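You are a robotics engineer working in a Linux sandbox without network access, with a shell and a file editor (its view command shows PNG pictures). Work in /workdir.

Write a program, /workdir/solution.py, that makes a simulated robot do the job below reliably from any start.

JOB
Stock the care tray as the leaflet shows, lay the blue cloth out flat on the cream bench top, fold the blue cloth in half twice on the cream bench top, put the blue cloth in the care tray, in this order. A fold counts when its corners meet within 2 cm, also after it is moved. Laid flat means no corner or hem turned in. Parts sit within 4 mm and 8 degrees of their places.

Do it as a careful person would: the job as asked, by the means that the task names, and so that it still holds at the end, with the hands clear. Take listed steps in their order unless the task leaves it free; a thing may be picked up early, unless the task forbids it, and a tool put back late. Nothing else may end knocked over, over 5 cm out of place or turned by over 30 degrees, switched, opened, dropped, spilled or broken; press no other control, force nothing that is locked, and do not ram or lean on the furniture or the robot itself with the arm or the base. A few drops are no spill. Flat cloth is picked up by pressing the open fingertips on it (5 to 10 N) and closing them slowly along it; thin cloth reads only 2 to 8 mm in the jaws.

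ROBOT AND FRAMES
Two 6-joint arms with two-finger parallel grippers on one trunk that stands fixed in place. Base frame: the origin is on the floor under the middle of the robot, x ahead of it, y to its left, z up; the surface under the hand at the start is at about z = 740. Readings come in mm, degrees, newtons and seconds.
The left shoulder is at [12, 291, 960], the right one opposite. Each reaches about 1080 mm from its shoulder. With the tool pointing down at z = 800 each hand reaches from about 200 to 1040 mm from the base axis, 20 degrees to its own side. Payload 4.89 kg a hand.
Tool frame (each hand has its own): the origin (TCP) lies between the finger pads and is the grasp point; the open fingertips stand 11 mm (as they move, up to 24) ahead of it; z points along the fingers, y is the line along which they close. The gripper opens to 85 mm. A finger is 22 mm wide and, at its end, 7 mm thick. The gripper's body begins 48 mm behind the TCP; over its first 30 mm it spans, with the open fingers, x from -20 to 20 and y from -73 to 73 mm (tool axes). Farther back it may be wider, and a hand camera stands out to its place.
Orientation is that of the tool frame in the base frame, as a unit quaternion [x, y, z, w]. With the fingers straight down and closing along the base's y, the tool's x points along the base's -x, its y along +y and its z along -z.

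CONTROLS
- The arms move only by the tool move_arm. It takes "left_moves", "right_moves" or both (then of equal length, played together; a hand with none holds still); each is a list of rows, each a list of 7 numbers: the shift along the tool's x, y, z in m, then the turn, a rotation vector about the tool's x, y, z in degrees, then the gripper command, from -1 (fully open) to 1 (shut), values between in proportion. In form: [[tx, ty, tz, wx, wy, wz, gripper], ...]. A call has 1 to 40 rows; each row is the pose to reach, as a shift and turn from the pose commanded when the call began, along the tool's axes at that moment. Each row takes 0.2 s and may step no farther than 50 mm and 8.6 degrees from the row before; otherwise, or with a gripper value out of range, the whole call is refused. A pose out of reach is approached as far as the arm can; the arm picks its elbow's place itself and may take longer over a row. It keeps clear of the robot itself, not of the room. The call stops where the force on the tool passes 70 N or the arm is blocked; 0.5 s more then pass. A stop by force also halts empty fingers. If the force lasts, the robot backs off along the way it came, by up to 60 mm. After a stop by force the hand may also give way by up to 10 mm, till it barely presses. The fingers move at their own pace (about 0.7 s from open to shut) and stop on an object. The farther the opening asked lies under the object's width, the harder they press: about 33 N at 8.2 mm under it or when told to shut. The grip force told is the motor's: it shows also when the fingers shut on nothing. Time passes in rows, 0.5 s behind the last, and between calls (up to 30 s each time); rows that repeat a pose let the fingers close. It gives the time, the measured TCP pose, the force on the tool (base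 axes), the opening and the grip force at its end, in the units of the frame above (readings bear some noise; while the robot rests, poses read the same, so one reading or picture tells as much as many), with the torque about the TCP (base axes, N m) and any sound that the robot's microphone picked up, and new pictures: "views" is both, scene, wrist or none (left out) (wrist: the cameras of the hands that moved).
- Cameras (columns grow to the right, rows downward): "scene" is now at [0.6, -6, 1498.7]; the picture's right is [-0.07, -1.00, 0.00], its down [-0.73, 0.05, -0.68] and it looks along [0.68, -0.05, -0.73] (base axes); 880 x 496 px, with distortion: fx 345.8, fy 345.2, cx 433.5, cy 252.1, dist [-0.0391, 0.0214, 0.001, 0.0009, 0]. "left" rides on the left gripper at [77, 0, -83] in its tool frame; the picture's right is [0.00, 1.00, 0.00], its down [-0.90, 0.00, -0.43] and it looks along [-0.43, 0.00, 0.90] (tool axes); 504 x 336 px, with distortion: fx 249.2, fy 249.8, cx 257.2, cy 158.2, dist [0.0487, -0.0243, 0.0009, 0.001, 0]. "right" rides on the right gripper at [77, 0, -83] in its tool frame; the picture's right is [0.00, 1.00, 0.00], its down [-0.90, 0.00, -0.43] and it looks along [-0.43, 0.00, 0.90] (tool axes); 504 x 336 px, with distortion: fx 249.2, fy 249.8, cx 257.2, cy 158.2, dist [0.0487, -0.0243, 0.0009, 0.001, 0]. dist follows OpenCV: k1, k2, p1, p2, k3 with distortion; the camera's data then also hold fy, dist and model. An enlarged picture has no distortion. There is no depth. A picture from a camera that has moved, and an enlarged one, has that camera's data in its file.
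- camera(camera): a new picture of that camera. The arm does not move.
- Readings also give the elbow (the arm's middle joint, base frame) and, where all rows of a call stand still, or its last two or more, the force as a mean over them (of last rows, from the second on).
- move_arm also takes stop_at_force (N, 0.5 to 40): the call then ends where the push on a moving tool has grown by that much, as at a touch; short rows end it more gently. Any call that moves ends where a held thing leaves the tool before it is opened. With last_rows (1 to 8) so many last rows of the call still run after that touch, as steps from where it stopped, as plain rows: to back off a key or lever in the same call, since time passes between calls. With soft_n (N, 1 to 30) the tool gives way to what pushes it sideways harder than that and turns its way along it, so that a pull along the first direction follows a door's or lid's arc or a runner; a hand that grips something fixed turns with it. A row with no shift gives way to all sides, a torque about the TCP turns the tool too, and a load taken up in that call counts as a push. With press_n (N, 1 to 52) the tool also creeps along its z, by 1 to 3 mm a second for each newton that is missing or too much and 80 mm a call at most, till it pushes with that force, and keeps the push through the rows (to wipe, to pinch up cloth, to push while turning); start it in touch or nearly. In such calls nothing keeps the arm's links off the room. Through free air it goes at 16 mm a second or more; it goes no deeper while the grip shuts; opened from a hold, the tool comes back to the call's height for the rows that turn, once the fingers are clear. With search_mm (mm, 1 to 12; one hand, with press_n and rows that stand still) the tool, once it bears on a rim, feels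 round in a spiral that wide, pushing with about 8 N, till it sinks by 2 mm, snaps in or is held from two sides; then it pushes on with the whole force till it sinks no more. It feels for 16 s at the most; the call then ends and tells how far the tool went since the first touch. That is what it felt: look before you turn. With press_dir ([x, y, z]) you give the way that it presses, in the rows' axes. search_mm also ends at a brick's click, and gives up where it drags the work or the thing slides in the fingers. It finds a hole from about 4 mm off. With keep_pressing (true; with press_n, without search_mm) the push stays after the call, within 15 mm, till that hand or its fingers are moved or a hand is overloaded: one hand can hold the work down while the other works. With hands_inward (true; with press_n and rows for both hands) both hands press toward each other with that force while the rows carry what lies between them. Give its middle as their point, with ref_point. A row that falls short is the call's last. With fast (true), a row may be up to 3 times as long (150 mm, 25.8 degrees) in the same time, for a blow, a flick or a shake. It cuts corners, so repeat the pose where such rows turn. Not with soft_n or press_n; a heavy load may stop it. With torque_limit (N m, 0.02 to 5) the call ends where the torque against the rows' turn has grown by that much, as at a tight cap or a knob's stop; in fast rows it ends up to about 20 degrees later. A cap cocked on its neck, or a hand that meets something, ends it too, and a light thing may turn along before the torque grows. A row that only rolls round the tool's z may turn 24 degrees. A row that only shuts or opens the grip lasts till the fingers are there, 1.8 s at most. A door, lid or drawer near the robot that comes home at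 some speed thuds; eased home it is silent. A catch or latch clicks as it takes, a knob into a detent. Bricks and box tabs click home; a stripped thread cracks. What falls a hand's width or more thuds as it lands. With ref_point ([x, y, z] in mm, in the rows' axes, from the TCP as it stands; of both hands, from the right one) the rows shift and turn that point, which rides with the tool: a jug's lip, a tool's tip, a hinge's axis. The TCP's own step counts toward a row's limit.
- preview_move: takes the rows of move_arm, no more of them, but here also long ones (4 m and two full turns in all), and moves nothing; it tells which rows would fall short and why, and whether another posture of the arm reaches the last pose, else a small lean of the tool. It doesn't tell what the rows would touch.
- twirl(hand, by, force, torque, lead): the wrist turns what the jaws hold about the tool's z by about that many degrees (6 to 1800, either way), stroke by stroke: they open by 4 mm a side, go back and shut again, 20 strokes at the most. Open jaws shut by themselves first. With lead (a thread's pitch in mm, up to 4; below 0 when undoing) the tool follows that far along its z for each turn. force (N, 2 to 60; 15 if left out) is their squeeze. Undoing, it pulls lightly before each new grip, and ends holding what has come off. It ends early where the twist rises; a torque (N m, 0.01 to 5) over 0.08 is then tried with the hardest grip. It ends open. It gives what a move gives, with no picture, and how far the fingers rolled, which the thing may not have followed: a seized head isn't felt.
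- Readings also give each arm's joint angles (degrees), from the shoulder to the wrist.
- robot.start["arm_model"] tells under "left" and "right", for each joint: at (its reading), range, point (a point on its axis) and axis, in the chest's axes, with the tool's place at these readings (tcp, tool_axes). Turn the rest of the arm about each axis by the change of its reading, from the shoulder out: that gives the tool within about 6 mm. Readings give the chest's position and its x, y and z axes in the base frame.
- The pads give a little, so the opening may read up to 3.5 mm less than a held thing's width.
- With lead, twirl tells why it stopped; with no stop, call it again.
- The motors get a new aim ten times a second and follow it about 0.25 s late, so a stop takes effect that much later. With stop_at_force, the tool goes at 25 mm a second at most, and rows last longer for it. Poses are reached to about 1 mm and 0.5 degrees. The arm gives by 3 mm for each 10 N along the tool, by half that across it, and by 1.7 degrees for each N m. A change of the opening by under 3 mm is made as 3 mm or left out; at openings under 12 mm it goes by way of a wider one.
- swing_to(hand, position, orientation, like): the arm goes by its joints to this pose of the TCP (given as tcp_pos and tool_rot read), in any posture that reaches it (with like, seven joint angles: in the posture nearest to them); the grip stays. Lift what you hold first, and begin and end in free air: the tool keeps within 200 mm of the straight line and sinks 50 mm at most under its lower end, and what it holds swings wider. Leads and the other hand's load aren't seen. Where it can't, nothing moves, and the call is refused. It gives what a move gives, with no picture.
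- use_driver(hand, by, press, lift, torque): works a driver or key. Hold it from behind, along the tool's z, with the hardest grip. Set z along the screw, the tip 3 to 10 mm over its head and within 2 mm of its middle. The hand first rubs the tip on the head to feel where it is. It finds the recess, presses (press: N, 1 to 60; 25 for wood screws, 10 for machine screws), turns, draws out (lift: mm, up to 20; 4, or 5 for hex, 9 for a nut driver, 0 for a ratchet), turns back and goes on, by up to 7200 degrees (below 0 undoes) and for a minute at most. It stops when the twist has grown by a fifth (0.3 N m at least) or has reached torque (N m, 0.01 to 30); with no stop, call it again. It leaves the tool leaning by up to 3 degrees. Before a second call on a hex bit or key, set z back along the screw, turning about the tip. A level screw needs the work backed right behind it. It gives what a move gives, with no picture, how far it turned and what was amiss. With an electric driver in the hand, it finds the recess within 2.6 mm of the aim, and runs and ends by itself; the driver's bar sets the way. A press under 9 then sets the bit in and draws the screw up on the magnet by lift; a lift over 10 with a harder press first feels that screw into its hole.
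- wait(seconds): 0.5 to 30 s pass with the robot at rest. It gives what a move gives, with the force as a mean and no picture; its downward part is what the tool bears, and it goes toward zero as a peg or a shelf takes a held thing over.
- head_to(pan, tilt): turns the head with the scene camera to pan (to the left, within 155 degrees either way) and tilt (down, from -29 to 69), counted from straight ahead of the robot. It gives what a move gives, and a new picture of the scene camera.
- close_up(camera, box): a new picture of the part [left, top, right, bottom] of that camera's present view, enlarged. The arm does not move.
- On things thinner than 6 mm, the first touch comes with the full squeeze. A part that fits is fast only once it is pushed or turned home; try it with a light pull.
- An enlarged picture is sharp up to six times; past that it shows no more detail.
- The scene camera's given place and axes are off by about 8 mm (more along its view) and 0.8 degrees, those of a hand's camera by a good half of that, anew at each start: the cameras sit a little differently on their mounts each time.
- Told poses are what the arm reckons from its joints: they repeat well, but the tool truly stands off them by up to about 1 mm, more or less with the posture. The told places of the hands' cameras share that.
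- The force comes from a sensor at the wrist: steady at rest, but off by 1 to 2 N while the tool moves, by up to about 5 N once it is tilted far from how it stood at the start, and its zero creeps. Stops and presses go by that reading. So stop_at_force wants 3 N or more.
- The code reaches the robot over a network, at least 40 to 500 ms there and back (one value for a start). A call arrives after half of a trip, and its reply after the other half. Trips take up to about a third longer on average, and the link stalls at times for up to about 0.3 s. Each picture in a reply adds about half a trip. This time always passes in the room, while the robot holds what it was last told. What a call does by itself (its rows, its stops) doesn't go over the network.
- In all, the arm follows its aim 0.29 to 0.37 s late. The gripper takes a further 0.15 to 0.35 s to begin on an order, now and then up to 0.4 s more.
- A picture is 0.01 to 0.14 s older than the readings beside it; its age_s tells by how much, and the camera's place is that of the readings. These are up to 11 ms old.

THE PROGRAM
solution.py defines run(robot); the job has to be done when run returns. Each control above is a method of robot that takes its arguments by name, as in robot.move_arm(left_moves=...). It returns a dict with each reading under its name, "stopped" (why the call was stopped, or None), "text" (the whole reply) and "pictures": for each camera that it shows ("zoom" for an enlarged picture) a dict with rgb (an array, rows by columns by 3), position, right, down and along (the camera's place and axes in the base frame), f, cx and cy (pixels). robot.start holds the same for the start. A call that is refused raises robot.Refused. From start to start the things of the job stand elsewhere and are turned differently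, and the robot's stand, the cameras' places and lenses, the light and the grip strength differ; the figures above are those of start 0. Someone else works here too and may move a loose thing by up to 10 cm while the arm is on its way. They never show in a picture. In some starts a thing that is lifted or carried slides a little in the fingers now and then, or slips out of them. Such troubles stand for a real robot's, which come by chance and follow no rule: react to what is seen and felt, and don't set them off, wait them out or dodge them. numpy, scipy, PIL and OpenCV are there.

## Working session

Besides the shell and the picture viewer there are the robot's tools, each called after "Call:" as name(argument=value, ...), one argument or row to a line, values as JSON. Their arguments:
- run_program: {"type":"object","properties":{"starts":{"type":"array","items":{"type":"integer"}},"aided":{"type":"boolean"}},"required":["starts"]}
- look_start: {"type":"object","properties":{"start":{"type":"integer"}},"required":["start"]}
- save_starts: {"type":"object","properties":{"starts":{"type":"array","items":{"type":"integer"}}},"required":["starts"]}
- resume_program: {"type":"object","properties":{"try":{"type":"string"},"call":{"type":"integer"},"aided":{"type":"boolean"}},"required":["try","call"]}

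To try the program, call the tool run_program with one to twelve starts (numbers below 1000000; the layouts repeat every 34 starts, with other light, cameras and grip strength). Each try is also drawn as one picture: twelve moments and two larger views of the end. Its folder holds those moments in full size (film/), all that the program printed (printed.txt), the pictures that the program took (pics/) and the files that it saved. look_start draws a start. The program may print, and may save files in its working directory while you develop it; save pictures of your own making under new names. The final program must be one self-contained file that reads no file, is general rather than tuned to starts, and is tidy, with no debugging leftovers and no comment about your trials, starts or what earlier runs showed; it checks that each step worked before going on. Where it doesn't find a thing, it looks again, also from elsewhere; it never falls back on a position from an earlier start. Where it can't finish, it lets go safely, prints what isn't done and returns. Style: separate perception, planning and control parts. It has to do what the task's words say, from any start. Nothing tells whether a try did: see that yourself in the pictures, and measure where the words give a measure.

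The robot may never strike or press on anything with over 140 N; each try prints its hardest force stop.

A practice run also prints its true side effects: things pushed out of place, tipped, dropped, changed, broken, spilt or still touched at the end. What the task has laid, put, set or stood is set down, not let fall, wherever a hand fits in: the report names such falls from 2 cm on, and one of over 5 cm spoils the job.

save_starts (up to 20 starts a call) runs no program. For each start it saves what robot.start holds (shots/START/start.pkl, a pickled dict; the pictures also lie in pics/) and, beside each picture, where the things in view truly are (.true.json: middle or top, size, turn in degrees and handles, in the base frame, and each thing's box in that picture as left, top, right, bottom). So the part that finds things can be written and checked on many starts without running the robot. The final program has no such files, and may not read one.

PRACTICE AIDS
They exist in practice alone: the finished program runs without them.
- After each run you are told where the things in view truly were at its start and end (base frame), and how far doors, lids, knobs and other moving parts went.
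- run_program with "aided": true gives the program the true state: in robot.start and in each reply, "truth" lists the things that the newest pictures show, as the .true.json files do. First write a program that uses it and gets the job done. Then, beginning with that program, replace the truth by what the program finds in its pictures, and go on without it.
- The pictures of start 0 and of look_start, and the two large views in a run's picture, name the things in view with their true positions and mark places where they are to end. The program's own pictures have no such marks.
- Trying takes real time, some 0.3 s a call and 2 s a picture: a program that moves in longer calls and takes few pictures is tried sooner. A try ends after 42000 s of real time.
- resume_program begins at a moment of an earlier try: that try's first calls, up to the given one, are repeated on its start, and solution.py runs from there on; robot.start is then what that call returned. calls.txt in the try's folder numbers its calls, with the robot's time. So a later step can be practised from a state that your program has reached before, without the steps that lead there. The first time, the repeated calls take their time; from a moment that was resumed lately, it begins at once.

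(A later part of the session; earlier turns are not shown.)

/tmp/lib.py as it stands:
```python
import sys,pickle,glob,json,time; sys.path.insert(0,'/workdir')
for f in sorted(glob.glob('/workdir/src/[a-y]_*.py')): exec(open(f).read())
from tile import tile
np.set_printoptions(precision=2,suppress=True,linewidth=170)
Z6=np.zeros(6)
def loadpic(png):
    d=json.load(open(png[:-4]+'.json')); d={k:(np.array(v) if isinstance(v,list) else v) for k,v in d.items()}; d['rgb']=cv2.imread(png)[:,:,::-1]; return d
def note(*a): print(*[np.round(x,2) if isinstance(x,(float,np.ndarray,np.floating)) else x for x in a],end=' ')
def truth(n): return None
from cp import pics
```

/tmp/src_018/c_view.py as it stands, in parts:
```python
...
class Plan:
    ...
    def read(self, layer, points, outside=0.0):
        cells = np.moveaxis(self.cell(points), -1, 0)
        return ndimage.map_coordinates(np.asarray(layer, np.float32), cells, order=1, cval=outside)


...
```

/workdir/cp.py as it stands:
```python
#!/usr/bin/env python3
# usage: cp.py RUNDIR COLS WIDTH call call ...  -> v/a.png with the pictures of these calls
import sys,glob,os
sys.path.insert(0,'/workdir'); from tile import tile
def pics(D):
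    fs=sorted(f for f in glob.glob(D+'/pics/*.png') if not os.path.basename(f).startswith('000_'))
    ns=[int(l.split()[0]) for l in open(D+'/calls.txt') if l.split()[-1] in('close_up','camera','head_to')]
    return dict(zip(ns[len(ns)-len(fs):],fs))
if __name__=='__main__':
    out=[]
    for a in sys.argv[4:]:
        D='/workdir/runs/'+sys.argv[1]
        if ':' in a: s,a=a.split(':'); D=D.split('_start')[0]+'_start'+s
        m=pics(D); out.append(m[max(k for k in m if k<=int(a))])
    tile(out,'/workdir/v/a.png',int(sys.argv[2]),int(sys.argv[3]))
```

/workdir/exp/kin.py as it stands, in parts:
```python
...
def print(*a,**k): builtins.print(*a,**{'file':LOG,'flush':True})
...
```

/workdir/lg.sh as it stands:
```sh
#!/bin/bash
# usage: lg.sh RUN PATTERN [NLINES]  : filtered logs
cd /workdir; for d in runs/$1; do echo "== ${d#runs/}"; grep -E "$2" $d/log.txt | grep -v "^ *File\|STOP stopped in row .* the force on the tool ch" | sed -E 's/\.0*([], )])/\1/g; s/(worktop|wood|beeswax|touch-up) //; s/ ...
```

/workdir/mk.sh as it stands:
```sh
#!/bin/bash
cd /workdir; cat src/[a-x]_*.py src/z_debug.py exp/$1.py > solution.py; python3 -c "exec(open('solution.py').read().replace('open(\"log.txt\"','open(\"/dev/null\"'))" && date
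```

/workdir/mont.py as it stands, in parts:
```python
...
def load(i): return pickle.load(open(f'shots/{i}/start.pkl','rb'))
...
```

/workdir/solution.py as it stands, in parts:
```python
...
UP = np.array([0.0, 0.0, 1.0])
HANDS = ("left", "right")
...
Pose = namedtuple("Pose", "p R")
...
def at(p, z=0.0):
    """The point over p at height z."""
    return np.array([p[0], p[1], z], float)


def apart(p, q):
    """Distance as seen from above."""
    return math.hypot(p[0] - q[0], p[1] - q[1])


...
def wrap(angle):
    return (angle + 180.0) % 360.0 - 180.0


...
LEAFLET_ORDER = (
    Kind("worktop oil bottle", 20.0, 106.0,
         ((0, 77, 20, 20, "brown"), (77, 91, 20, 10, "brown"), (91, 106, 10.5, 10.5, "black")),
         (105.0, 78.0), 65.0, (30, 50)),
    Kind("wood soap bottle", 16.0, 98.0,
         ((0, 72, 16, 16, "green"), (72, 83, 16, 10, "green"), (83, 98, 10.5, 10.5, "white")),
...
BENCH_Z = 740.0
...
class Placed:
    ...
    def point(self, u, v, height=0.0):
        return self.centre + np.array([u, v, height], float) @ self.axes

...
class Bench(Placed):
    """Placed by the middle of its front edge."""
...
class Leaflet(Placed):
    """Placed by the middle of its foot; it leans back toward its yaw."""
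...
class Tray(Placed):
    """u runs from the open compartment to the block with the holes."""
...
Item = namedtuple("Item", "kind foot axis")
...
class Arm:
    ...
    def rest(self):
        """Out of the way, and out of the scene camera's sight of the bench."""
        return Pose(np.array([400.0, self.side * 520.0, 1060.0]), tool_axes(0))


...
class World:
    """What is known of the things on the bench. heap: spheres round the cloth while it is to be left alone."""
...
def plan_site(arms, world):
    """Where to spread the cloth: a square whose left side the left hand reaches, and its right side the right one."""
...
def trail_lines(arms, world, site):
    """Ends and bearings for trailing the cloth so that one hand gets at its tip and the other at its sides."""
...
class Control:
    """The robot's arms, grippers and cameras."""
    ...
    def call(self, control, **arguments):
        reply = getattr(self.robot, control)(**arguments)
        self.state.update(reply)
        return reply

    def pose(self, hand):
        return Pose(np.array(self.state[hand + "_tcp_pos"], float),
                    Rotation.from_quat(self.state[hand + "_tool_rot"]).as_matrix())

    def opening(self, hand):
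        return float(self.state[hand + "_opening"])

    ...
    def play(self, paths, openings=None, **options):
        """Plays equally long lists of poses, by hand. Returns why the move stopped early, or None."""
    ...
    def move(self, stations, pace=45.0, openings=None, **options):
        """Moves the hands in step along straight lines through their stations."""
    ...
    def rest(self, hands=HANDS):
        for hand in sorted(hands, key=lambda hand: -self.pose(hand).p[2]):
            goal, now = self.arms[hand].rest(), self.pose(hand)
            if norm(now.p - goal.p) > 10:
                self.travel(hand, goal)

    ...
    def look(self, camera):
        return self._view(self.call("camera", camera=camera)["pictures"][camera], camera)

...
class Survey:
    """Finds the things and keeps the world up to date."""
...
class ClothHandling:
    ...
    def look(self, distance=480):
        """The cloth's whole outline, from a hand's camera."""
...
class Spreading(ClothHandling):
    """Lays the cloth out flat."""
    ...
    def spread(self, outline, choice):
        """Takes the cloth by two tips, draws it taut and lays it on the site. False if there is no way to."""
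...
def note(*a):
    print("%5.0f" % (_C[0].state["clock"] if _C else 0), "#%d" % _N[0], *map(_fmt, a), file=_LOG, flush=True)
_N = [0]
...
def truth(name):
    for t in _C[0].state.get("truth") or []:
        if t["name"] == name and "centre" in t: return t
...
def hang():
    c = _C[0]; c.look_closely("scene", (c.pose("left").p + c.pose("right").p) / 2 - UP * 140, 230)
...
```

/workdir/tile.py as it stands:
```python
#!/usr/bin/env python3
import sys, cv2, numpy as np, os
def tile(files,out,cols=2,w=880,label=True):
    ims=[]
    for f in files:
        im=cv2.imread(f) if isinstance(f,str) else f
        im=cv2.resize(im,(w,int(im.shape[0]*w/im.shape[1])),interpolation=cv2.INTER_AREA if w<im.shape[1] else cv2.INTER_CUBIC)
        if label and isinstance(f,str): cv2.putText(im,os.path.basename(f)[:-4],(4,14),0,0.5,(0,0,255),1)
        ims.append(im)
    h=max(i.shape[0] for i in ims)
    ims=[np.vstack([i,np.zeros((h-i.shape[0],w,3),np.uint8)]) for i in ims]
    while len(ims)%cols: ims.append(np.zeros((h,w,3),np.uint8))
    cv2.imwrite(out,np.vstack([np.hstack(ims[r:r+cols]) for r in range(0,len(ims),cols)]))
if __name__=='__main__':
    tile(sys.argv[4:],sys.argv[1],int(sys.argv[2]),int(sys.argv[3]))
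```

Call:
run_program(
  starts=[1,2,3,4,5,6],
  aided=true,
)

```text
start 1: the program ran to its end; ended at 374 s after 179 calls; force stops 0; side effects: none; picture: runs/019_start1/film.png
truly, at the start (base frame, mm): care tray middle [660.0, -220.0, 760.0], turned -90.0 degrees; worktop oil bottle middle [703.0, -525.0, 793.0], turned -90.0 degrees; wood soap bottle middle [539.0, -427.0, 789.0], turned -2.0 degrees; beeswax jar middle [886.0, -215.0, 766.0], turned -69.0 degrees; touch-up stick middle [895.0, -307.0, 775.0], turned -139.0 degrees; touch-up pen middle [897.0, -132.0, 776.0], turned -73.0 degrees; blue cloth middle [661.0, 143.0, 757.0], its own corners [[657.0, 269.0, 741.0], [666.0, 164.0, 740.0], [752.0, 32.0, 741.0], [601.0, 159.0, 741.0]], 26% lying open; cream bench top top [880.0, -50.0, 740.0], turned -90.0 degrees; care tray top [660.0, -174.0, 746.0], turned -90.0 degrees
truly, at the end (base frame, mm): care tray middle [660.0, -220.0, 760.0], turned -90.0 degrees; worktop oil bottle middle [703.0, -525.0, 793.0], turned -90.0 degrees; wood soap bottle middle [539.0, -427.0, 789.0], turned -2.0 degrees; beeswax jar middle [886.0, -215.0, 766.0], turned -69.0 degrees; touch-up stick middle [895.0, -307.0, 775.0], turned -139.0 degrees; touch-up pen middle [897.0, -132.0, 776.0], turned -73.0 degrees; blue cloth middle [692.0, 160.0, 742.0], its own corners [[852.0, 289.0, 748.0], [816.0, 7.0, 741.0], [531.0, 35.0, 741.0], [572.0, 318.0, 744.0]], 94% lying open; cream bench top top [880.0, -50.0, 740.0], turned -90.0 degrees; care tray top [660.0, -174.0, 746.0], turned -90.0 degrees

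start 2: the program ran to its end; ended at 406 s after 205 calls; force stops 0; side effects: none; picture: runs/019_start2/film.png
truly, at the start (base frame, mm): care tray middle [654.0, -105.0, 760.0], turned -93.0 degrees; worktop oil bottle middle [717.0, -393.0, 793.0], turned -23.0 degrees; wood soap bottle middle [629.0, -412.0, 789.0], turned -64.0 degrees; beeswax jar middle [867.0, -240.0, 766.0], turned -28.0 degrees; touch-up stick middle [845.0, 21.0, 775.0], turned -83.0 degrees; touch-up pen middle [809.0, 86.0, 776.0], turned -92.0 degrees; blue cloth middle [702.0, 305.0, 757.0], its own corners [[629.0, 402.0, 741.0], [664.0, 311.0, 743.0], [813.0, 267.0, 741.0], [689.0, 310.0, 780.0]], 19% lying open; cream bench top top [880.0, 100.0, 740.0], turned -90.0 degrees; care tray top [657.0, -59.0, 746.0], turned -93.0 degrees
truly, at the end (base frame, mm): care tray middle [654.0, -105.0, 760.0], turned -93.0 degrees; beeswax jar middle [867.0, -240.0, 766.0], turned -28.0 degrees; touch-up stick middle [845.0, 21.0, 775.0], turned -83.0 degrees; touch-up pen middle [810.0, 60.0, 747.0], turned 180.0 degrees; blue cloth middle [733.0, 295.0, 744.0], its own corners [[732.0, 496.0, 741.0], [930.0, 295.0, 741.0], [738.0, 102.0, 741.0], [578.0, 298.0, 746.0]], 85% lying open; cream bench top top [880.0, 100.0, 740.0], turned -90.0 degrees; care tray top [657.0, -59.0, 746.0], turned -93.0 degrees; care kit leaflet middle [1100.0, 72.0, 873.0], turned -101.0 degrees

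start 3: the program ran to its end; ended at 331 s after 177 calls; force stops 0; side effects: none; picture: runs/019_start3/film.png
truly, at the start (base frame, mm): care tray middle [660.0, 20.0, 760.0], turned -84.0 degrees; worktop oil bottle middle [848.0, -160.0, 793.0], turned 93.0 degrees; wood soap bottle middle [830.0, -77.0, 789.0], turned -95.0 degrees; beeswax jar middle [670.0, -195.0, 766.0], turned 24.0 degrees; touch-up stick middle [783.0, -199.0, 775.0], turned -11.0 degrees; touch-up pen middle [814.0, 35.0, 776.0], turned -77.0 degrees; blue cloth middle [683.0, 417.0, 759.0], its own corners [[677.0, 545.0, 744.0], [655.0, 428.0, 741.0], [767.0, 329.0, 741.0], [648.0, 416.0, 785.0]], 19% lying open; cream bench top top [880.0, 200.0, 740.0], turned -90.0 degrees; care tray top [655.0, 66.0, 746.0], turned -84.0 degrees
truly, at the end (base frame, mm): care tray middle [660.0, 20.0, 760.0], turned -84.0 degrees; worktop oil bottle middle [848.0, -160.0, 793.0], turned 93.0 degrees; wood soap bottle middle [830.0, -77.0, 789.0], turned -95.0 degrees; beeswax jar middle [670.0, -195.0, 766.0], turned 24.0 degrees; touch-up stick middle [783.0, -199.0, 775.0], turned -11.0 degrees; touch-up pen middle [814.0, 35.0, 776.0], turned -77.0 degrees; blue cloth middle [704.0, 426.0, 742.0], its own corners [[905.0, 465.0, 750.0], [671.0, 618.0, 743.0], [503.0, 398.0, 743.0], [734.0, 231.0, 741.0]], 93% lying open; cream bench top top [880.0, 200.0, 740.0], turned -90.0 degrees; care tray top [655.0, 66.0, 746.0], turned -84.0 degrees

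start 4: the program ran to its end; ended at 274 s after 161 calls; force stops 0; side effects: none; picture: runs/019_start4/film.png
truly, at the start (base frame, mm): care tray middle [640.0, -70.0, 760.0], turned -96.0 degrees; worktop oil bottle middle [858.0, -146.0, 793.0], turned -87.0 degrees; wood soap bottle middle [714.0, -287.0, 789.0], turned 97.0 degrees; beeswax jar middle [537.0, -362.0, 766.0], turned 64.0 degrees; touch-up stick middle [835.0, 27.0, 775.0], turned -139.0 degrees; touch-up pen middle [859.0, -16.0, 776.0], turned -117.0 degrees; blue cloth middle [676.0, 261.0, 756.0], its own corners [[654.0, 382.0, 745.0], [667.0, 281.0, 740.0], [799.0, 201.0, 749.0], [592.0, 263.0, 741.0]], 28% lying open; cream bench top top [880.0, 100.0, 740.0], turned -90.0 degrees; care tray top [645.0, -25.0, 746.0], turned -96.0 degrees
truly, at the end (base frame, mm): care tray middle [589.0, -35.0, 760.0], turned -97.0 degrees; worktop oil bottle middle [858.0, -146.0, 793.0], turned -87.0 degrees; wood soap bottle middle [714.0, -287.0, 789.0], turned 97.0 degrees; beeswax jar middle [537.0, -362.0, 766.0], turned 64.0 degrees; touch-up stick middle [835.0, 27.0, 775.0], turned -139.0 degrees; touch-up pen middle [859.0, -16.0, 776.0], turned -117.0 degrees; blue cloth middle [720.0, 322.0, 742.0], its own corners [[736.0, 116.0, 747.0], [919.0, 346.0, 746.0], [699.0, 528.0, 750.0], [525.0, 295.0, 741.0]], 95% lying open; cream bench top top [880.0, 100.0, 740.0], turned -90.0 degrees; care tray top [594.0, 11.0, 746.0], turned -97.0 degrees

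start 5: the program ran to its end; ended at 428 s after 208 calls; force stops 0; side effects: none; picture: runs/019_start5/film.png
truly, at the start (base frame, mm): care tray middle [641.0, -109.0, 760.0], turned 94.0 degrees; worktop oil bottle middle [837.0, -325.0, 793.0], turned 130.0 degrees; wood soap bottle middle [842.0, -204.0, 789.0], turned 120.0 degrees; beeswax jar middle [608.0, -474.0, 766.0], turned 176.0 degrees; touch-up stick middle [729.0, -373.0, 775.0], turned 6.0 degrees; touch-up pen middle [857.0, 44.0, 776.0], turned -121.0 degrees; blue cloth middle [648.0, 224.0, 760.0], its own corners [[657.0, 347.0, 743.0], [669.0, 245.0, 741.0], [715.0, 99.0, 741.0], [623.0, 270.0, 785.0]], 20% lying open; cream bench top top [880.0, 50.0, 740.0], turned -90.0 degrees; care tray top [644.0, -155.0, 746.0], turned 94.0 degrees; care kit leaflet middle [1036.0, -197.0, 873.0], turned -104.0 degrees
truly, at the end (base frame, mm): care tray middle [641.0, -109.0, 760.0], turned 94.0 degrees; worktop oil bottle middle [837.0, -325.0, 793.0], turned 130.0 degrees; wood soap bottle middle [842.0, -204.0, 789.0], turned 120.0 degrees; beeswax jar middle [608.0, -474.0, 766.0], turned 176.0 degrees; touch-up stick middle [729.0, -373.0, 775.0], turned 6.0 degrees; touch-up pen middle [857.0, 44.0, 776.0], turned -121.0 degrees; blue cloth middle [626.0, 297.0, 750.0], its own corners [[740.0, 451.0, 749.0], [586.0, 309.0, 741.0], [545.0, 114.0, 741.0], [661.0, 338.0, 742.0]], 33% lying open; cream bench top top [880.0, 50.0, 740.0], turned -90.0 degrees; care tray top [644.0, -155.0, 746.0], turned 94.0 degrees

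start 6: the program ran to its end; ended at 277 s after 142 calls; force stops 0; side effects: none; picture: runs/019_start6/film.png
truly, at the start (base frame, mm): care tray middle [684.0, -160.0, 760.0], turned -91.0 degrees; worktop oil bottle middle [868.0, -189.0, 793.0], turned -43.0 degrees; wood soap bottle middle [795.0, -368.0, 789.0], turned -171.0 degrees; beeswax jar middle [632.0, -370.0, 766.0], turned -156.0 degrees; touch-up stick middle [781.0, -466.0, 775.0], turned -48.0 degrees; touch-up pen middle [936.0, -128.0, 776.0], turned -121.0 degrees; blue cloth middle [698.0, 180.0, 756.0], its own corners [[686.0, 300.0, 743.0], [708.0, 211.0, 741.0], [780.0, 75.0, 741.0], [709.0, 238.0, 779.0]], 24% lying open; cream bench top top [930.0, 0.0, 740.0], turned -90.0 degrees; care tray top [684.0, -114.0, 746.0], turned -91.0 degrees
truly, at the end (base frame, mm): care tray middle [684.0, -160.0, 760.0], turned -91.0 degrees; worktop oil bottle middle [868.0, -189.0, 793.0], turned -43.0 degrees; wood soap bottle middle [795.0, -368.0, 789.0], turned -171.0 degrees; beeswax jar middle [632.0, -370.0, 766.0], turned -156.0 degrees; touch-up stick middle [781.0, -466.0, 775.0], turned -48.0 degrees; touch-up pen middle [936.0, -128.0, 776.0], turned -121.0 degrees; blue cloth middle [769.0, 243.0, 742.0], its own corners [[758.0, 37.0, 744.0], [575.0, 254.0, 745.0], [776.0, 451.0, 752.0], [956.0, 239.0, 757.0]], 94% lying open; cream bench top top [930.0, 0.0, 740.0], turned -90.0 degrees; care tray top [684.0, -114.0, 746.0], turned -91.0 degrees
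```

```bash
cd /workdir && cat > cl.py <<'E'
#!/usr/bin/env python3
import sys,glob,numpy as np,cv2
from tile import tile
fs=[]; n=int(sys.argv[2]); 
for d in sorted(glob.glob('runs/'+sys.argv[1])):
    f=sorted(glob.glob(d+'/cl_*.png'))[int(sys.argv[4]) if len(sys.argv)>4 else 0:]; f+=[np.zeros((480,480,3),np.uint8)]*(-len(f)%n); fs+=f
tile(fs,'v/a.png',n,int(sys.argv[3]),label=False)
E
chmod +x cl.py; ./cl.py '019_start[1346]' 5 330; cp v/a.png v/b.png; ./cl.py '019_start[25]' 5 330;  W=150 ./lg.sh '019_*' 'TRAIL|SPREAD|Error|NOWAY|SHORT|STOP|FLAT|LOST|RECOV' 60 | sed -E 's/\[[-0-9.,]+\] //g'
```

```text
== 019_start1
64 #53 TRAIL 65.7 0.85 (left)
96 #64 SPREAD ((133.6 0.11) (103.6 0.90)) 230.4 True
138 #82 SPREAD ((102.8 0.63) (108 0.66)) 276.9 True
178 #98 SPREAD ((128.2 0.66) (98.3 0.85)) 263.3 True
218 #114 SPREAD ((78.3 0.85) (115.7 0.58)) 282.1 True
255 #130 SPREAD ((98.3 0.84) (89.5 0.87)) 281.3 True
295 #147 SPREAD ((83.7 0.82) (79.9 0.84)) 281.7 True
334 #163 SPREAD ((97.9 0.84) (85 0.80)) 280.9 True
374 #179 FLAT
== 019_start2
60 #53 TRAIL 57.4 0.85 (left)
88 #64 SPREAD ((31.8 0.95) (132.3 0.11)) 268.3 True
126 #81 SPREAD ((100.3 0.83) (91.5 0.94)) 289.4 True
152 #92 SPREAD ((123.4 0.11) (31 0.85)) 253.6 False
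152 #92 SPREAD ((88.1 0.81) (49.7 0.95)) 288.5 True
194 #109 SPREAD ((82.6 0.95) (93.1 0.88)) 289.3 False
194 #109 SPREAD ((128 0.13) (82.6 0.95)) 265.4 True
220 #120 SPREAD ((19.7 0.85) (92.3 0.93)) 285.7 False
220 #120 SPREAD ((92.3 0.93) (77 0.95)) 290 True
261 #140 SPREAD ((79.7 0.93) (88.7 0.94)) 285 False
261 #140 SPREAD ((129.7 0.13) (79.7 0.93)) 264.4 True
288 #151 SPREAD ((19.1 0.85) (90.5 0.93)) 282.4 False
288 #151 SPREAD ((90.5 0.93) (97.9 0.95)) 290.8 True
337 #174 SPREAD ((84 0.96) (91.1 0.93)) 273 False
337 #174 SPREAD ((141.1 0.07) (97.5 0.95)) 258.6 True
376 #193 SPREAD ((88.6 0.86) (76.7 0.95)) 285.4 False
376 #193 SPREAD ((60.5 0.85) (88.6 0.86)) 262.3 True
== 019_start3
58 #53 TRAIL 45.5 0.85 (left)
87 #64 SPREAD ((54.3 0.95) (136.9 0.09)) 271.5 True
125 #80 SPREAD ((39.7 0.95) (90.3 0.90)) 251 True
164 #96 SPREAD ((98.1 0.90) (92.5 0.99)) 283.7 False
164 #96 SPREAD ((104.9 0.58) (28.3 0.95)) 303 True
207 #119 SPREAD ((95.2 0.94) (92.1 0.97)) 289.6 True
246 #135 SPREAD ((75.5 0.97) (105.4 0.80)) 282.5 False
246 #135 SPREAD ((91.8 0.75) (95.8 0.94)) 263.7 True
288 #155 SPREAD ((83.3 0.94) (85.6 0.98)) 287.5 True
330 #177 FLAT
== 019_start4
59 #53 TRAIL 84.5 0.78 (left)
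86 #64 SPREAD ((56.8 0.95) (118.4 0.28)) 326.6 True
127 #86 SPREAD ((104.2 0.79) (97.9 0.94)) 286.3 True
163 #105 SPREAD ((79.7 0.93) (105.2 0.84)) 284.9 True
207 #128 SPREAD ((98.4 0.81) (83.4 0.96)) 291.1 True
236 #142 SPREAD ((62.9 0.85) (96.9 0.84)) 279.7 False
236 #142 SPREAD ((83.9 0.93) (92.9 0.89)) 282.5 True
273 #161 FLAT
== 019_start5
61 #53 TRAIL 61.6 0.85 (left)
91 #64 SPREAD ((14.9 0.95) (117.4 0.30)) 274.5 True
115 #75 LOST (0.80 1.60)
121 #78 RECOVER right True
142 #86 SPREAD ((114.2 0.36) (56.2 0.95)) 281.5 True
182 #106 SPREAD ((93.6 0.98) (105.1 0.80)) 289 True
217 #122 SPREAD ((107.2 0.80) (76.2 0.82)) 280.2 False
217 #122 SPREAD ((87 0.98) (107.2 0.80)) 271.2 True
255 #138 SPREAD ((86.9 0.98) (145.3 0.04)) 288.2 True
275 #144    STOP stopped in row 18 (left hand): the held thing left the tool; the commanded pose is now the measured one
275 #144 LOST (0 1.90)
282 #147 RECOVER right True
300 #155 SPREAD ((93.6 0.90) (103.8 0.60)) 232.7 True
337 #172 SPREAD ((135.4 0.10) (96 0.90)) 243.4 True
363 #183 SPREAD ((36.5 0.90) (143.3 0.05)) 274 True
399 #200 TRAIL 107.9 0.65 (left)
== 019_start6
75 #53 TRAIL 83.3 0.78 (left)
105 #64 TRAIL 99.1 0.90 (left)
137 #75 SPREAD ((25.4 0.95) (128.5 0.13)) 314.2 True
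183 #98 SPREAD ((94.3 0.95) (100 0.91)) 284.4 True
227 #117 SPREAD ((84 0.82) (93.1 0.95)) 247.3 True
276 #142 FLAT
```

View /workdir/v/b.png

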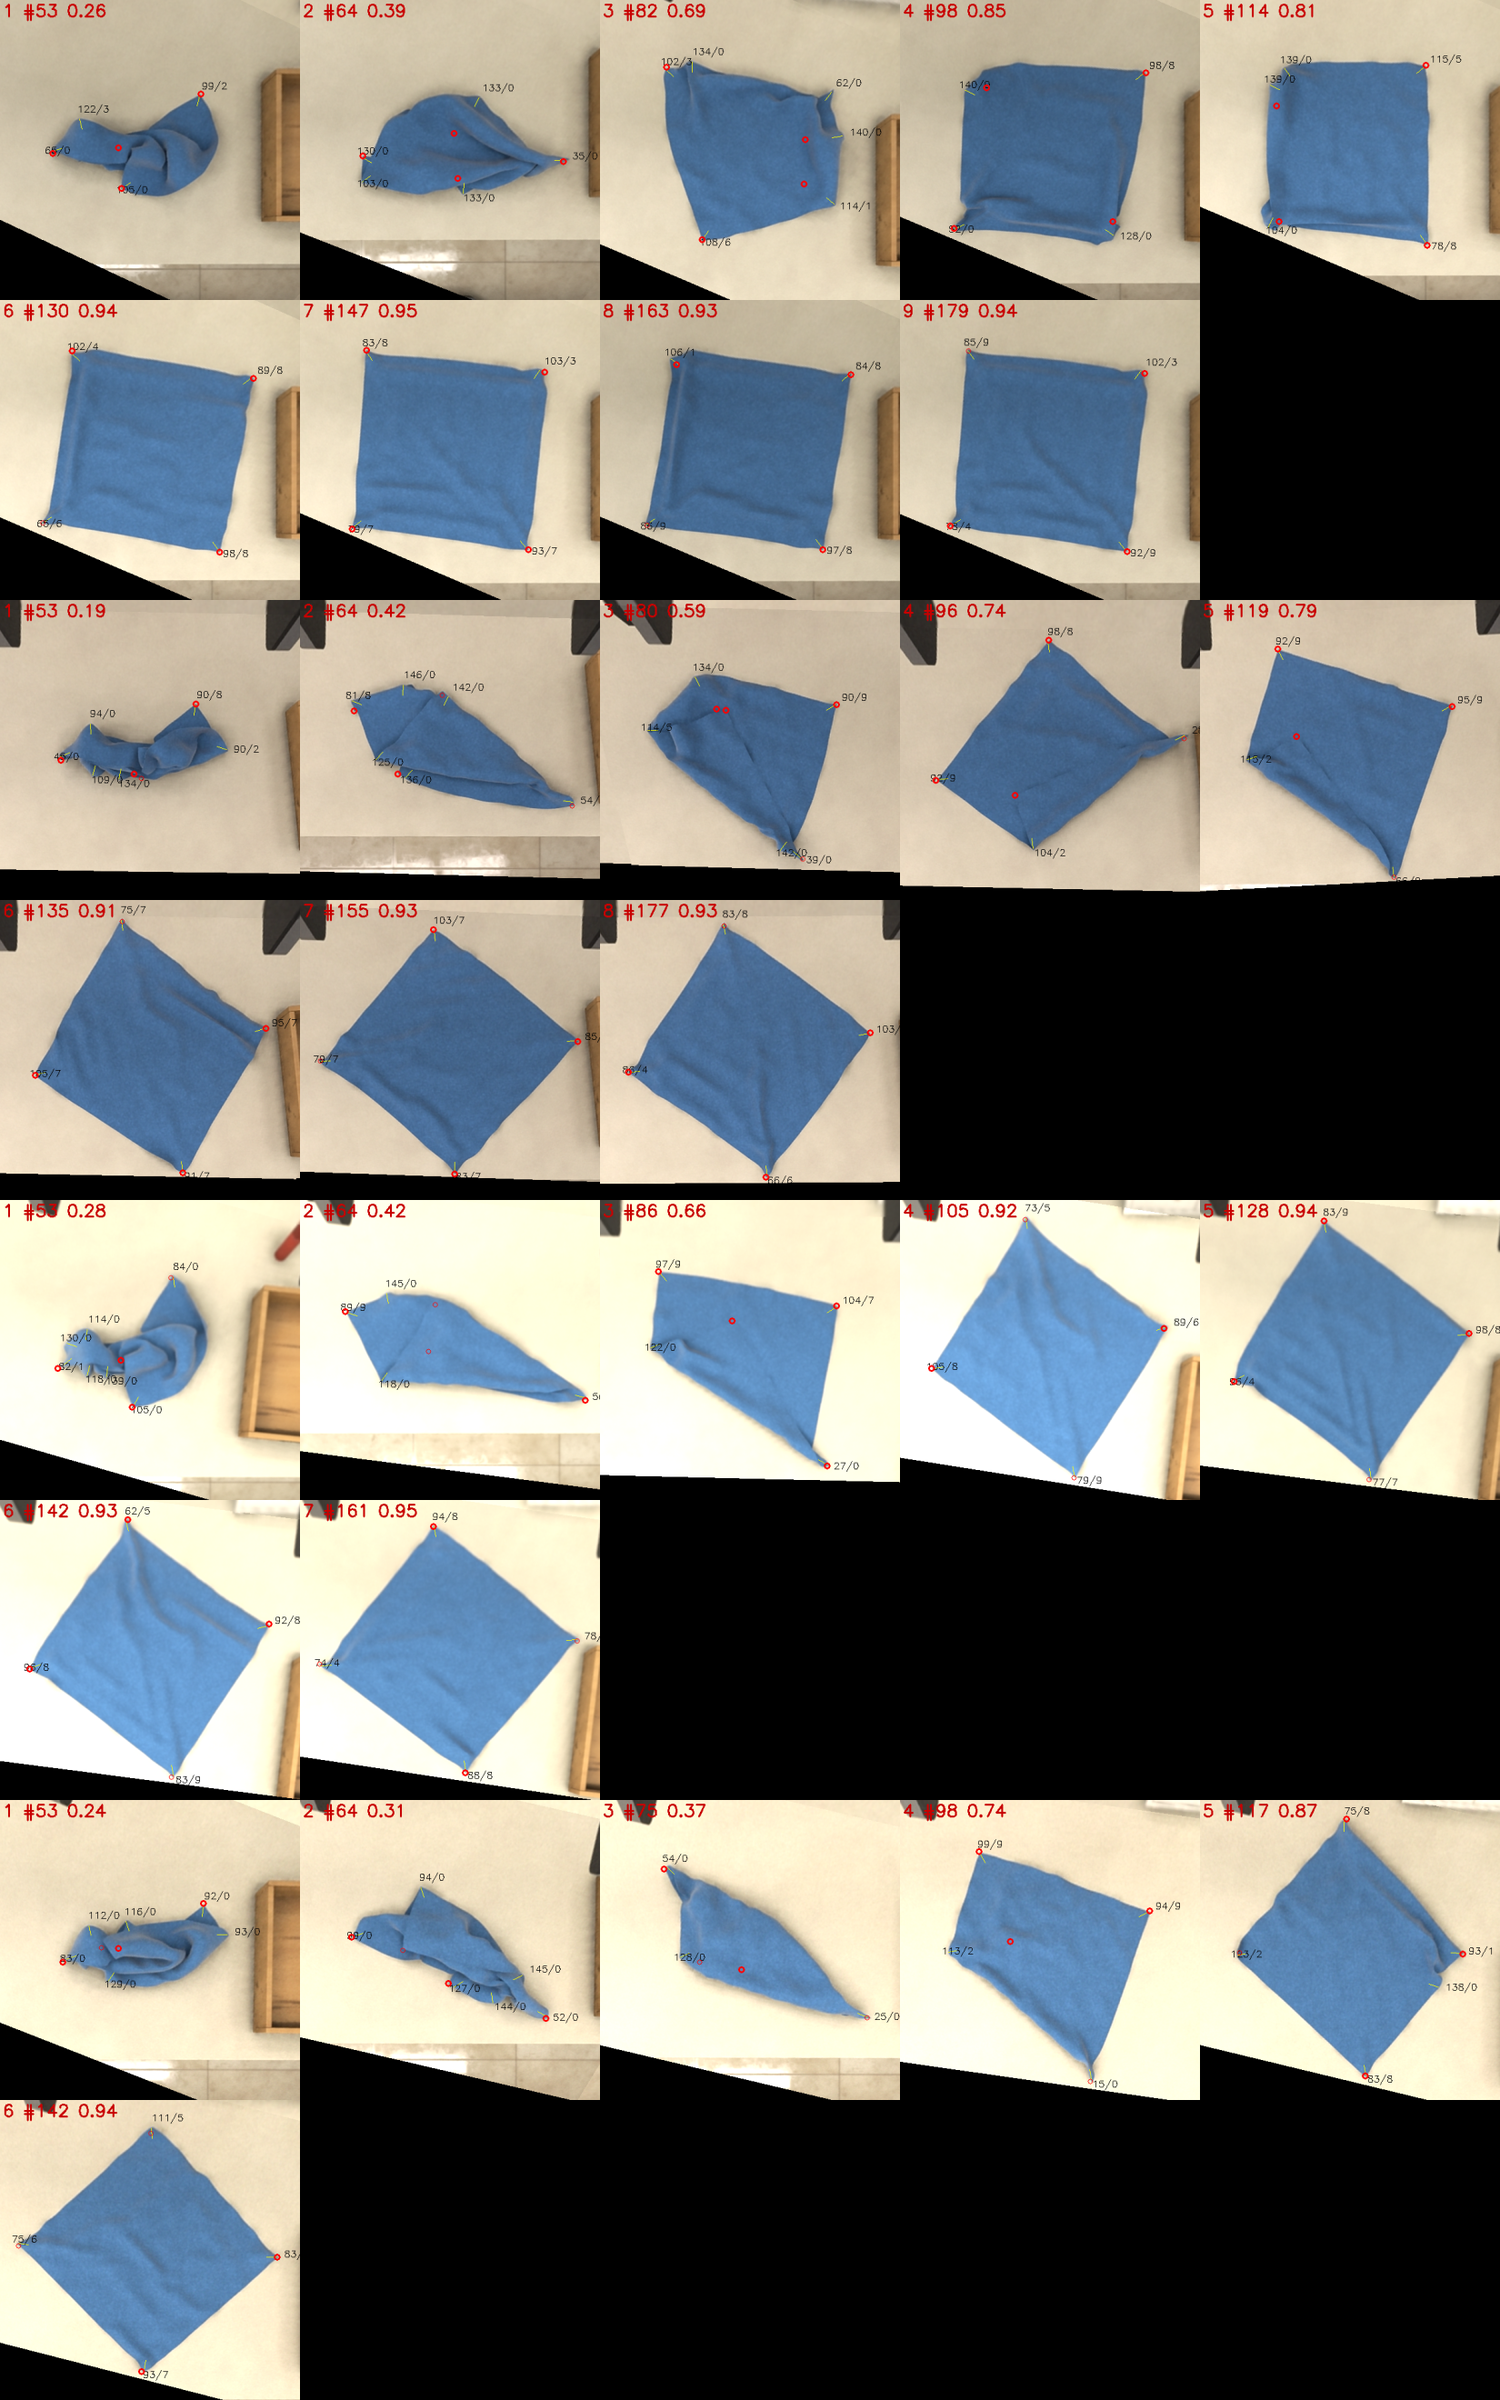

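View /workdir/v/a.png

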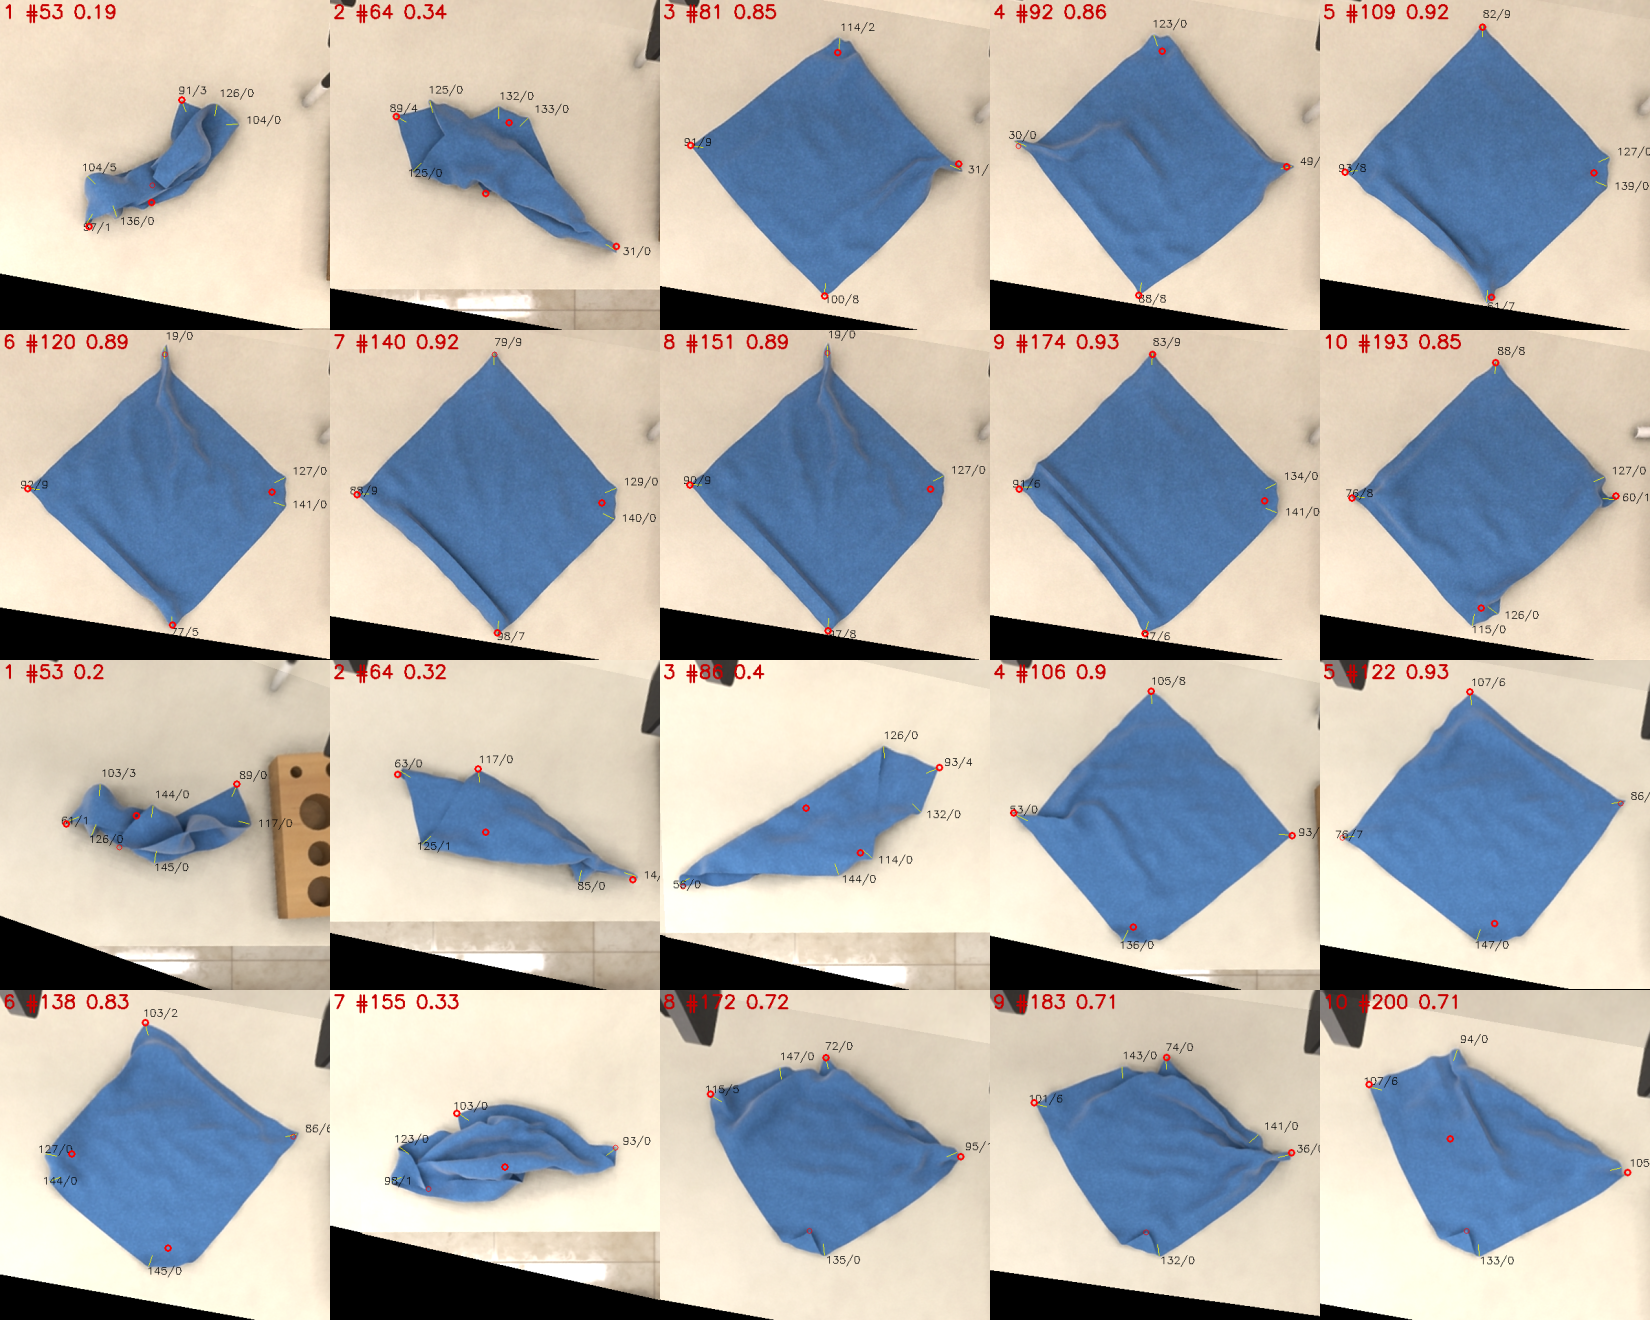

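```bash
cd /workdir && cat cp.py | tail -12; cat > /tmp/t2.py <<'E'
exec(open('/tmp/lib.py').read())
def pic(D,call):
    P=pics(D); return P[call]
ims=[]
for D,c in(('runs/019_start2',140),('runs/019_start5',183),('runs/019_start6',142),('runs/019_start4',161)):
    f=pics(D)[c]; f=f if isinstance(f,str) else f[-1]; im=cv2.imread(f).astype(np.float32); print(f,im.shape)
    g=im[:,:,0]; g=cv2.GaussianBlur(g,(0,0),1.2)/cv2.GaussianBlur(g,(0,0),10); ims.append(cv2.cvtColor(np.clip((g-1)*1600+128,0,255).astype(np.uint8),cv2.COLOR_GRAY2BGR))
tile(ims,'v/a.png',2,700)
E
python3 /tmp/t2.py; W=150 ./lg.sh '019_start[25]' 'pinched|tension' 60 | head -24
```

```text
sys.path.insert(0,'/workdir'); from tile import tile
def pics(D):
    fs=sorted(f for f in glob.glob(D+'/pics/*.png') if not os.path.basename(f).startswith('000_'))
    ns=[int(l.split()[0]) for l in open(D+'/calls.txt') if l.split()[-1] in('close_up','camera','head_to')]
    return dict(zip(ns[len(ns)-len(fs):],fs))
if __name__=='__main__':
    out=[]
    for a in sys.argv[4:]:
        D='/workdir/runs/'+sys.argv[1]
        if ':' in a: s,a=a.split(':'); D=D.split('_start')[0]+'_start'+s
        m=pics(D); out.append(m[max(k for k in m if k<=int(a))])
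    tile(out,'/workdir/v/a.png',int(sys.argv[2]),int(sys.argv[3]))
runs/019_start2/pics/168_zoom.png (332, 504, 3)
runs/019_start5/pics/217_zoom.png (332, 504, 3)
runs/019_start6/pics/170_zoom.png (332, 504, 3)
runs/019_start4/pics/189_zoom.png (332, 504, 3)
== 019_start2
71 #57 pinched ((2.40 3.40)) ((left 2.40 3.40 0))
105 #69 pinched ((2 4.10) (2 31.6)) ((left 2 4.10 0) (right 2 31.8 0))
111 #72    tension 1 238.9 2.19 2 2.00
140 #86 pinched ((2 30.1) (0 25.1)) ((left 2 29.9 0) (right 0 25.9 0))
170 #97 pinched ((2 6) (2 11.5)) ((left 2 6.10 0) (right 2 11.2 0))
178 #100    tension 1 266.5 1.27 2 2.00
210 #114 pinched ((2 32) (1.20 1.20)) ((left 2 31.6 0) (right 0.80 0 0))
238 #125 pinched ((2 31.6) (2.40 13.8)) ((left 2 32.2 0) (right 2.40 12.9 0))
244 #128    tension 1 272.5 1.34 2 2.40
278 #145 pinched ((2 10.9) (0 19.4)) ((left 2 10.8 0) (right 0 19.1 0))
311 #159 pinched ((2.40 5.70) (2.80 6.70)) ((left 2 5.50 0) (right 2.40 5.80 0))
318 #162    tension 1 266.2 2.26 2 2.80
353 #179 pinched ((4 3.30) (3.60 11.6)) ((left 2 31.5 0) (right 3.60 10.9 0))
359 #181    tension 0 230.1 2.51 2 3.60
392 #198 pinched ((1.60 31.9) (2 31.5)) ((left 1.60 31.5 0) (right 2 31.6 0))
397 #200    tension 0 232 3.08 1.60 2.00
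== 019_start5
72 #57 pinched ((3.50 6.30)) ((left 2.70 4 0))
104 #69 pinched ((1.10 26.8) (1.60 31.2)) ((left 1.10 26.8 0) (right 1.60 30.7 0))
110 #72    tension 1 247.8 3.36 1.10 1.60
158 #91 pinched ((1.60 32.9) (1.60 32.6)) ((left 1.60 32.2 0) (right 1.60 32.1 0))
165 #94    tension 1 260.9 0.66 1.60 1.60
196 #111 pinched ((1.90 32.7) (1.90 32.7)) ((left 1.60 32.6 0) (right 1.90 32.7 0))
```

View /workdir/v/a.png

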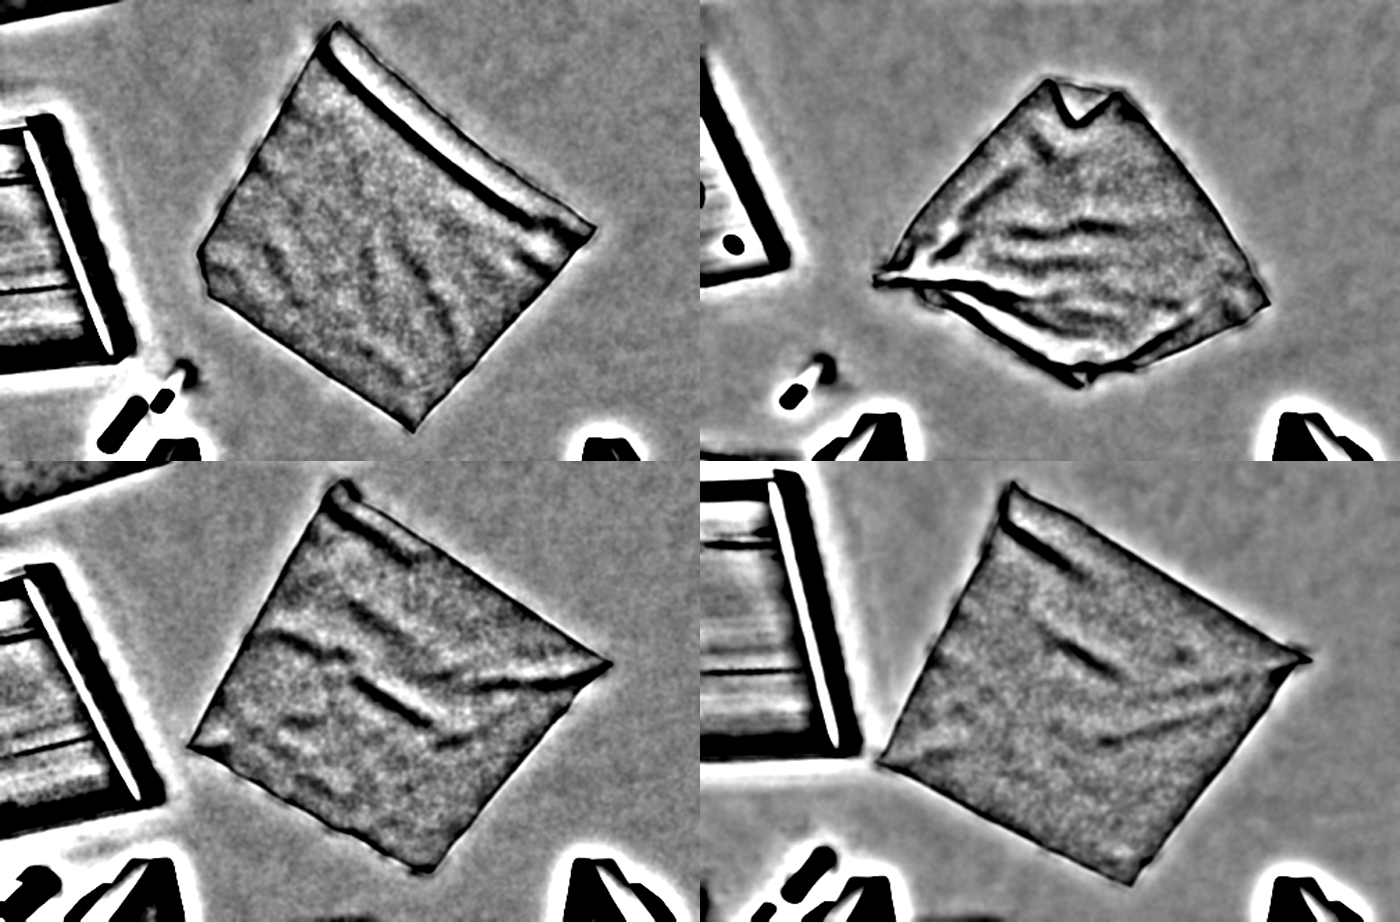

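```bash
cd /workdir && cat > res.sh <<'E'
#!/bin/bash
# usage: res.sh NAME RUNDIR... : build solution.py for resuming; calibrations of all given runs are embedded
cd /workdir; N=$1; shift
python3 - "$@" > exp/_pre.py <<'P'
import sys,pickle,base64
out=[]
for r in sys.argv[1:]:
    s=int(r.split('_start')[1]); cal=pickle.load(open('runs/%s/cal.pkl'%r,'rb'))
    if len(cal)>3: st=cal[3]
    else:
        st=pickle.load(open('shots/%d/start.pkl'%s,'rb')); st={'arm_model':st['arm_model'],'chest position':st['chest position'],'pictures':{'scene':{'position':st['pictures']['scene']['position']}}}
    out.append((cal[:3],st,cal[4] if len(cal)>4 else False))
print('import base64\nPRE=pickle.loads(base64.b64decode(%r))'%base64.b64encode(pickle.dumps(out)))
print('''
class Proxy:
    def __init__(self, robot, start): self._r, self.start = robot, start
    def __getattr__(self, k): return getattr(self._r, k)
def resumed(robot):
    T = robot.head_to(pan=-5, tilt=48)["truth"]
    c = [t for t in T if t["name"] == "care tray" and "centre" in t][0]
    (mounts, refs, pl), st, stocked = min(PRE, key=lambda e: apart(e[0][2][1][0], c["centre"]) * 0.1 + abs(wrap(e[0][2][1][1] - c["yaw"])))
    world = World(); control = Control(Proxy(robot, {**robot.start, **st}), world); survey = Survey(control); _N[0] = 1
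    control.mounts, survey.references = mounts, refs
    world.bench, world.tray, world.leaflet = Bench(*pl[0]), Tray(at(c["centre"], BENCH_Z), c["yaw"]), Leaflet(*pl[2])
    control.rest(); T = control.call("camera", camera="scene")["truth"]
    for k in LEAFLET_ORDER:
        t = truth(k.name)
        if stocked: world.stocked.append(k)
        elif t: world.items[k] = Item(k, at(t["centre"], BENCH_Z), UP)
    return control, survey
''')
P
cat exp/_pre.py exp/$N.py > exp/_all.py; ./mk.sh _all
E
chmod +x res.sh
cat > exp/d1.py <<'E'
def run(robot):
    try:
        control, survey = resumed(robot); sp = Spreading(control, survey); w = control.world
        sp.site = plan_site(sp.arms, w); sp.lines = trail_lines(sp.arms, w, sp.site); sp.marks, sp.missed = [], []
        st0 = sp.stretch
        def stretch(stations):
            stations = st0(stations)
            for way, seq in ((sp.site.axes[0], (60, -60, 60, -60, 60, -60, 0, 0, 0, 0, 0, 0)), (UP, (0, 140, 0, 140, 0, 140, 140, 70, 0, 0, 0))):
                control.move({h: [Pose(stations[h][0].p - sp.site.axes[0] * 0 + UP * 10, stations[h][0].R)] for h in HANDS})
                r = control.play({h: [Pose(control.pose(h).p + way * a, control.pose(h).R) for a in seq] for h in HANDS}, fast=True)
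                note("shake", r, control.opening("left"), control.opening("right")); hang(); note(np.array(truth("blue cloth")["own_corners"]))
            return stations
        sp.stretch = stretch
        o = sp.look()
        tips = sorted(o.tips, key=lambda t: -t.point[1] + t.point[0])[:2]
        sp.spread(o, [(t, 1) for t in tips]); sp.look()
    except Exception:
        note(traceback.format_exc())
E
./res.sh d1 019_start2 019_start5
```

```text
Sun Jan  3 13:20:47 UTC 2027
```

Call:
resume_program(
  try="019_start2",
  call=109,
  aided=true,
)

```text
start 2: the program ran to its end; ended at 248 s after 34 calls; force stops 0; side effects: none; picture: runs/020_start2/film.png
truly, at the start (base frame, mm): care tray middle [654.0, -105.0, 760.0], turned -93.0 degrees; worktop oil bottle middle [717.0, -393.0, 793.0], turned -23.0 degrees; wood soap bottle middle [629.0, -412.0, 789.0], turned -64.0 degrees; beeswax jar middle [867.0, -240.0, 766.0], turned -28.0 degrees; touch-up stick middle [845.0, 21.0, 775.0], turned -83.0 degrees; touch-up pen middle [809.0, 86.0, 776.0], turned -92.0 degrees; blue cloth middle [702.0, 305.0, 757.0], its own corners [[629.0, 402.0, 741.0], [664.0, 311.0, 743.0], [813.0, 267.0, 741.0], [689.0, 310.0, 780.0]], 19% lying open; cream bench top top [880.0, 100.0, 740.0], turned -90.0 degrees; care tray top [657.0, -59.0, 746.0], turned -93.0 degrees
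truly, at the end (base frame, mm): care tray middle [654.0, -105.0, 760.0], turned -93.0 degrees; worktop oil bottle middle [717.0, -393.0, 793.0], turned -23.0 degrees; wood soap bottle middle [629.0, -412.0, 789.0], turned -64.0 degrees; beeswax jar middle [867.0, -240.0, 766.0], turned -28.0 degrees; touch-up stick middle [845.0, 21.0, 775.0], turned -83.0 degrees; touch-up pen middle [833.0, 67.0, 747.0], turned -129.0 degrees; blue cloth middle [719.0, 320.0, 743.0], its own corners [[529.0, 310.0, 742.0], [716.0, 512.0, 742.0], [927.0, 321.0, 745.0], [709.0, 158.0, 741.0]], 89% lying open; cream bench top top [880.0, 100.0, 740.0], turned -90.0 degrees; care tray top [657.0, -59.0, 746.0], turned -93.0 degrees
```

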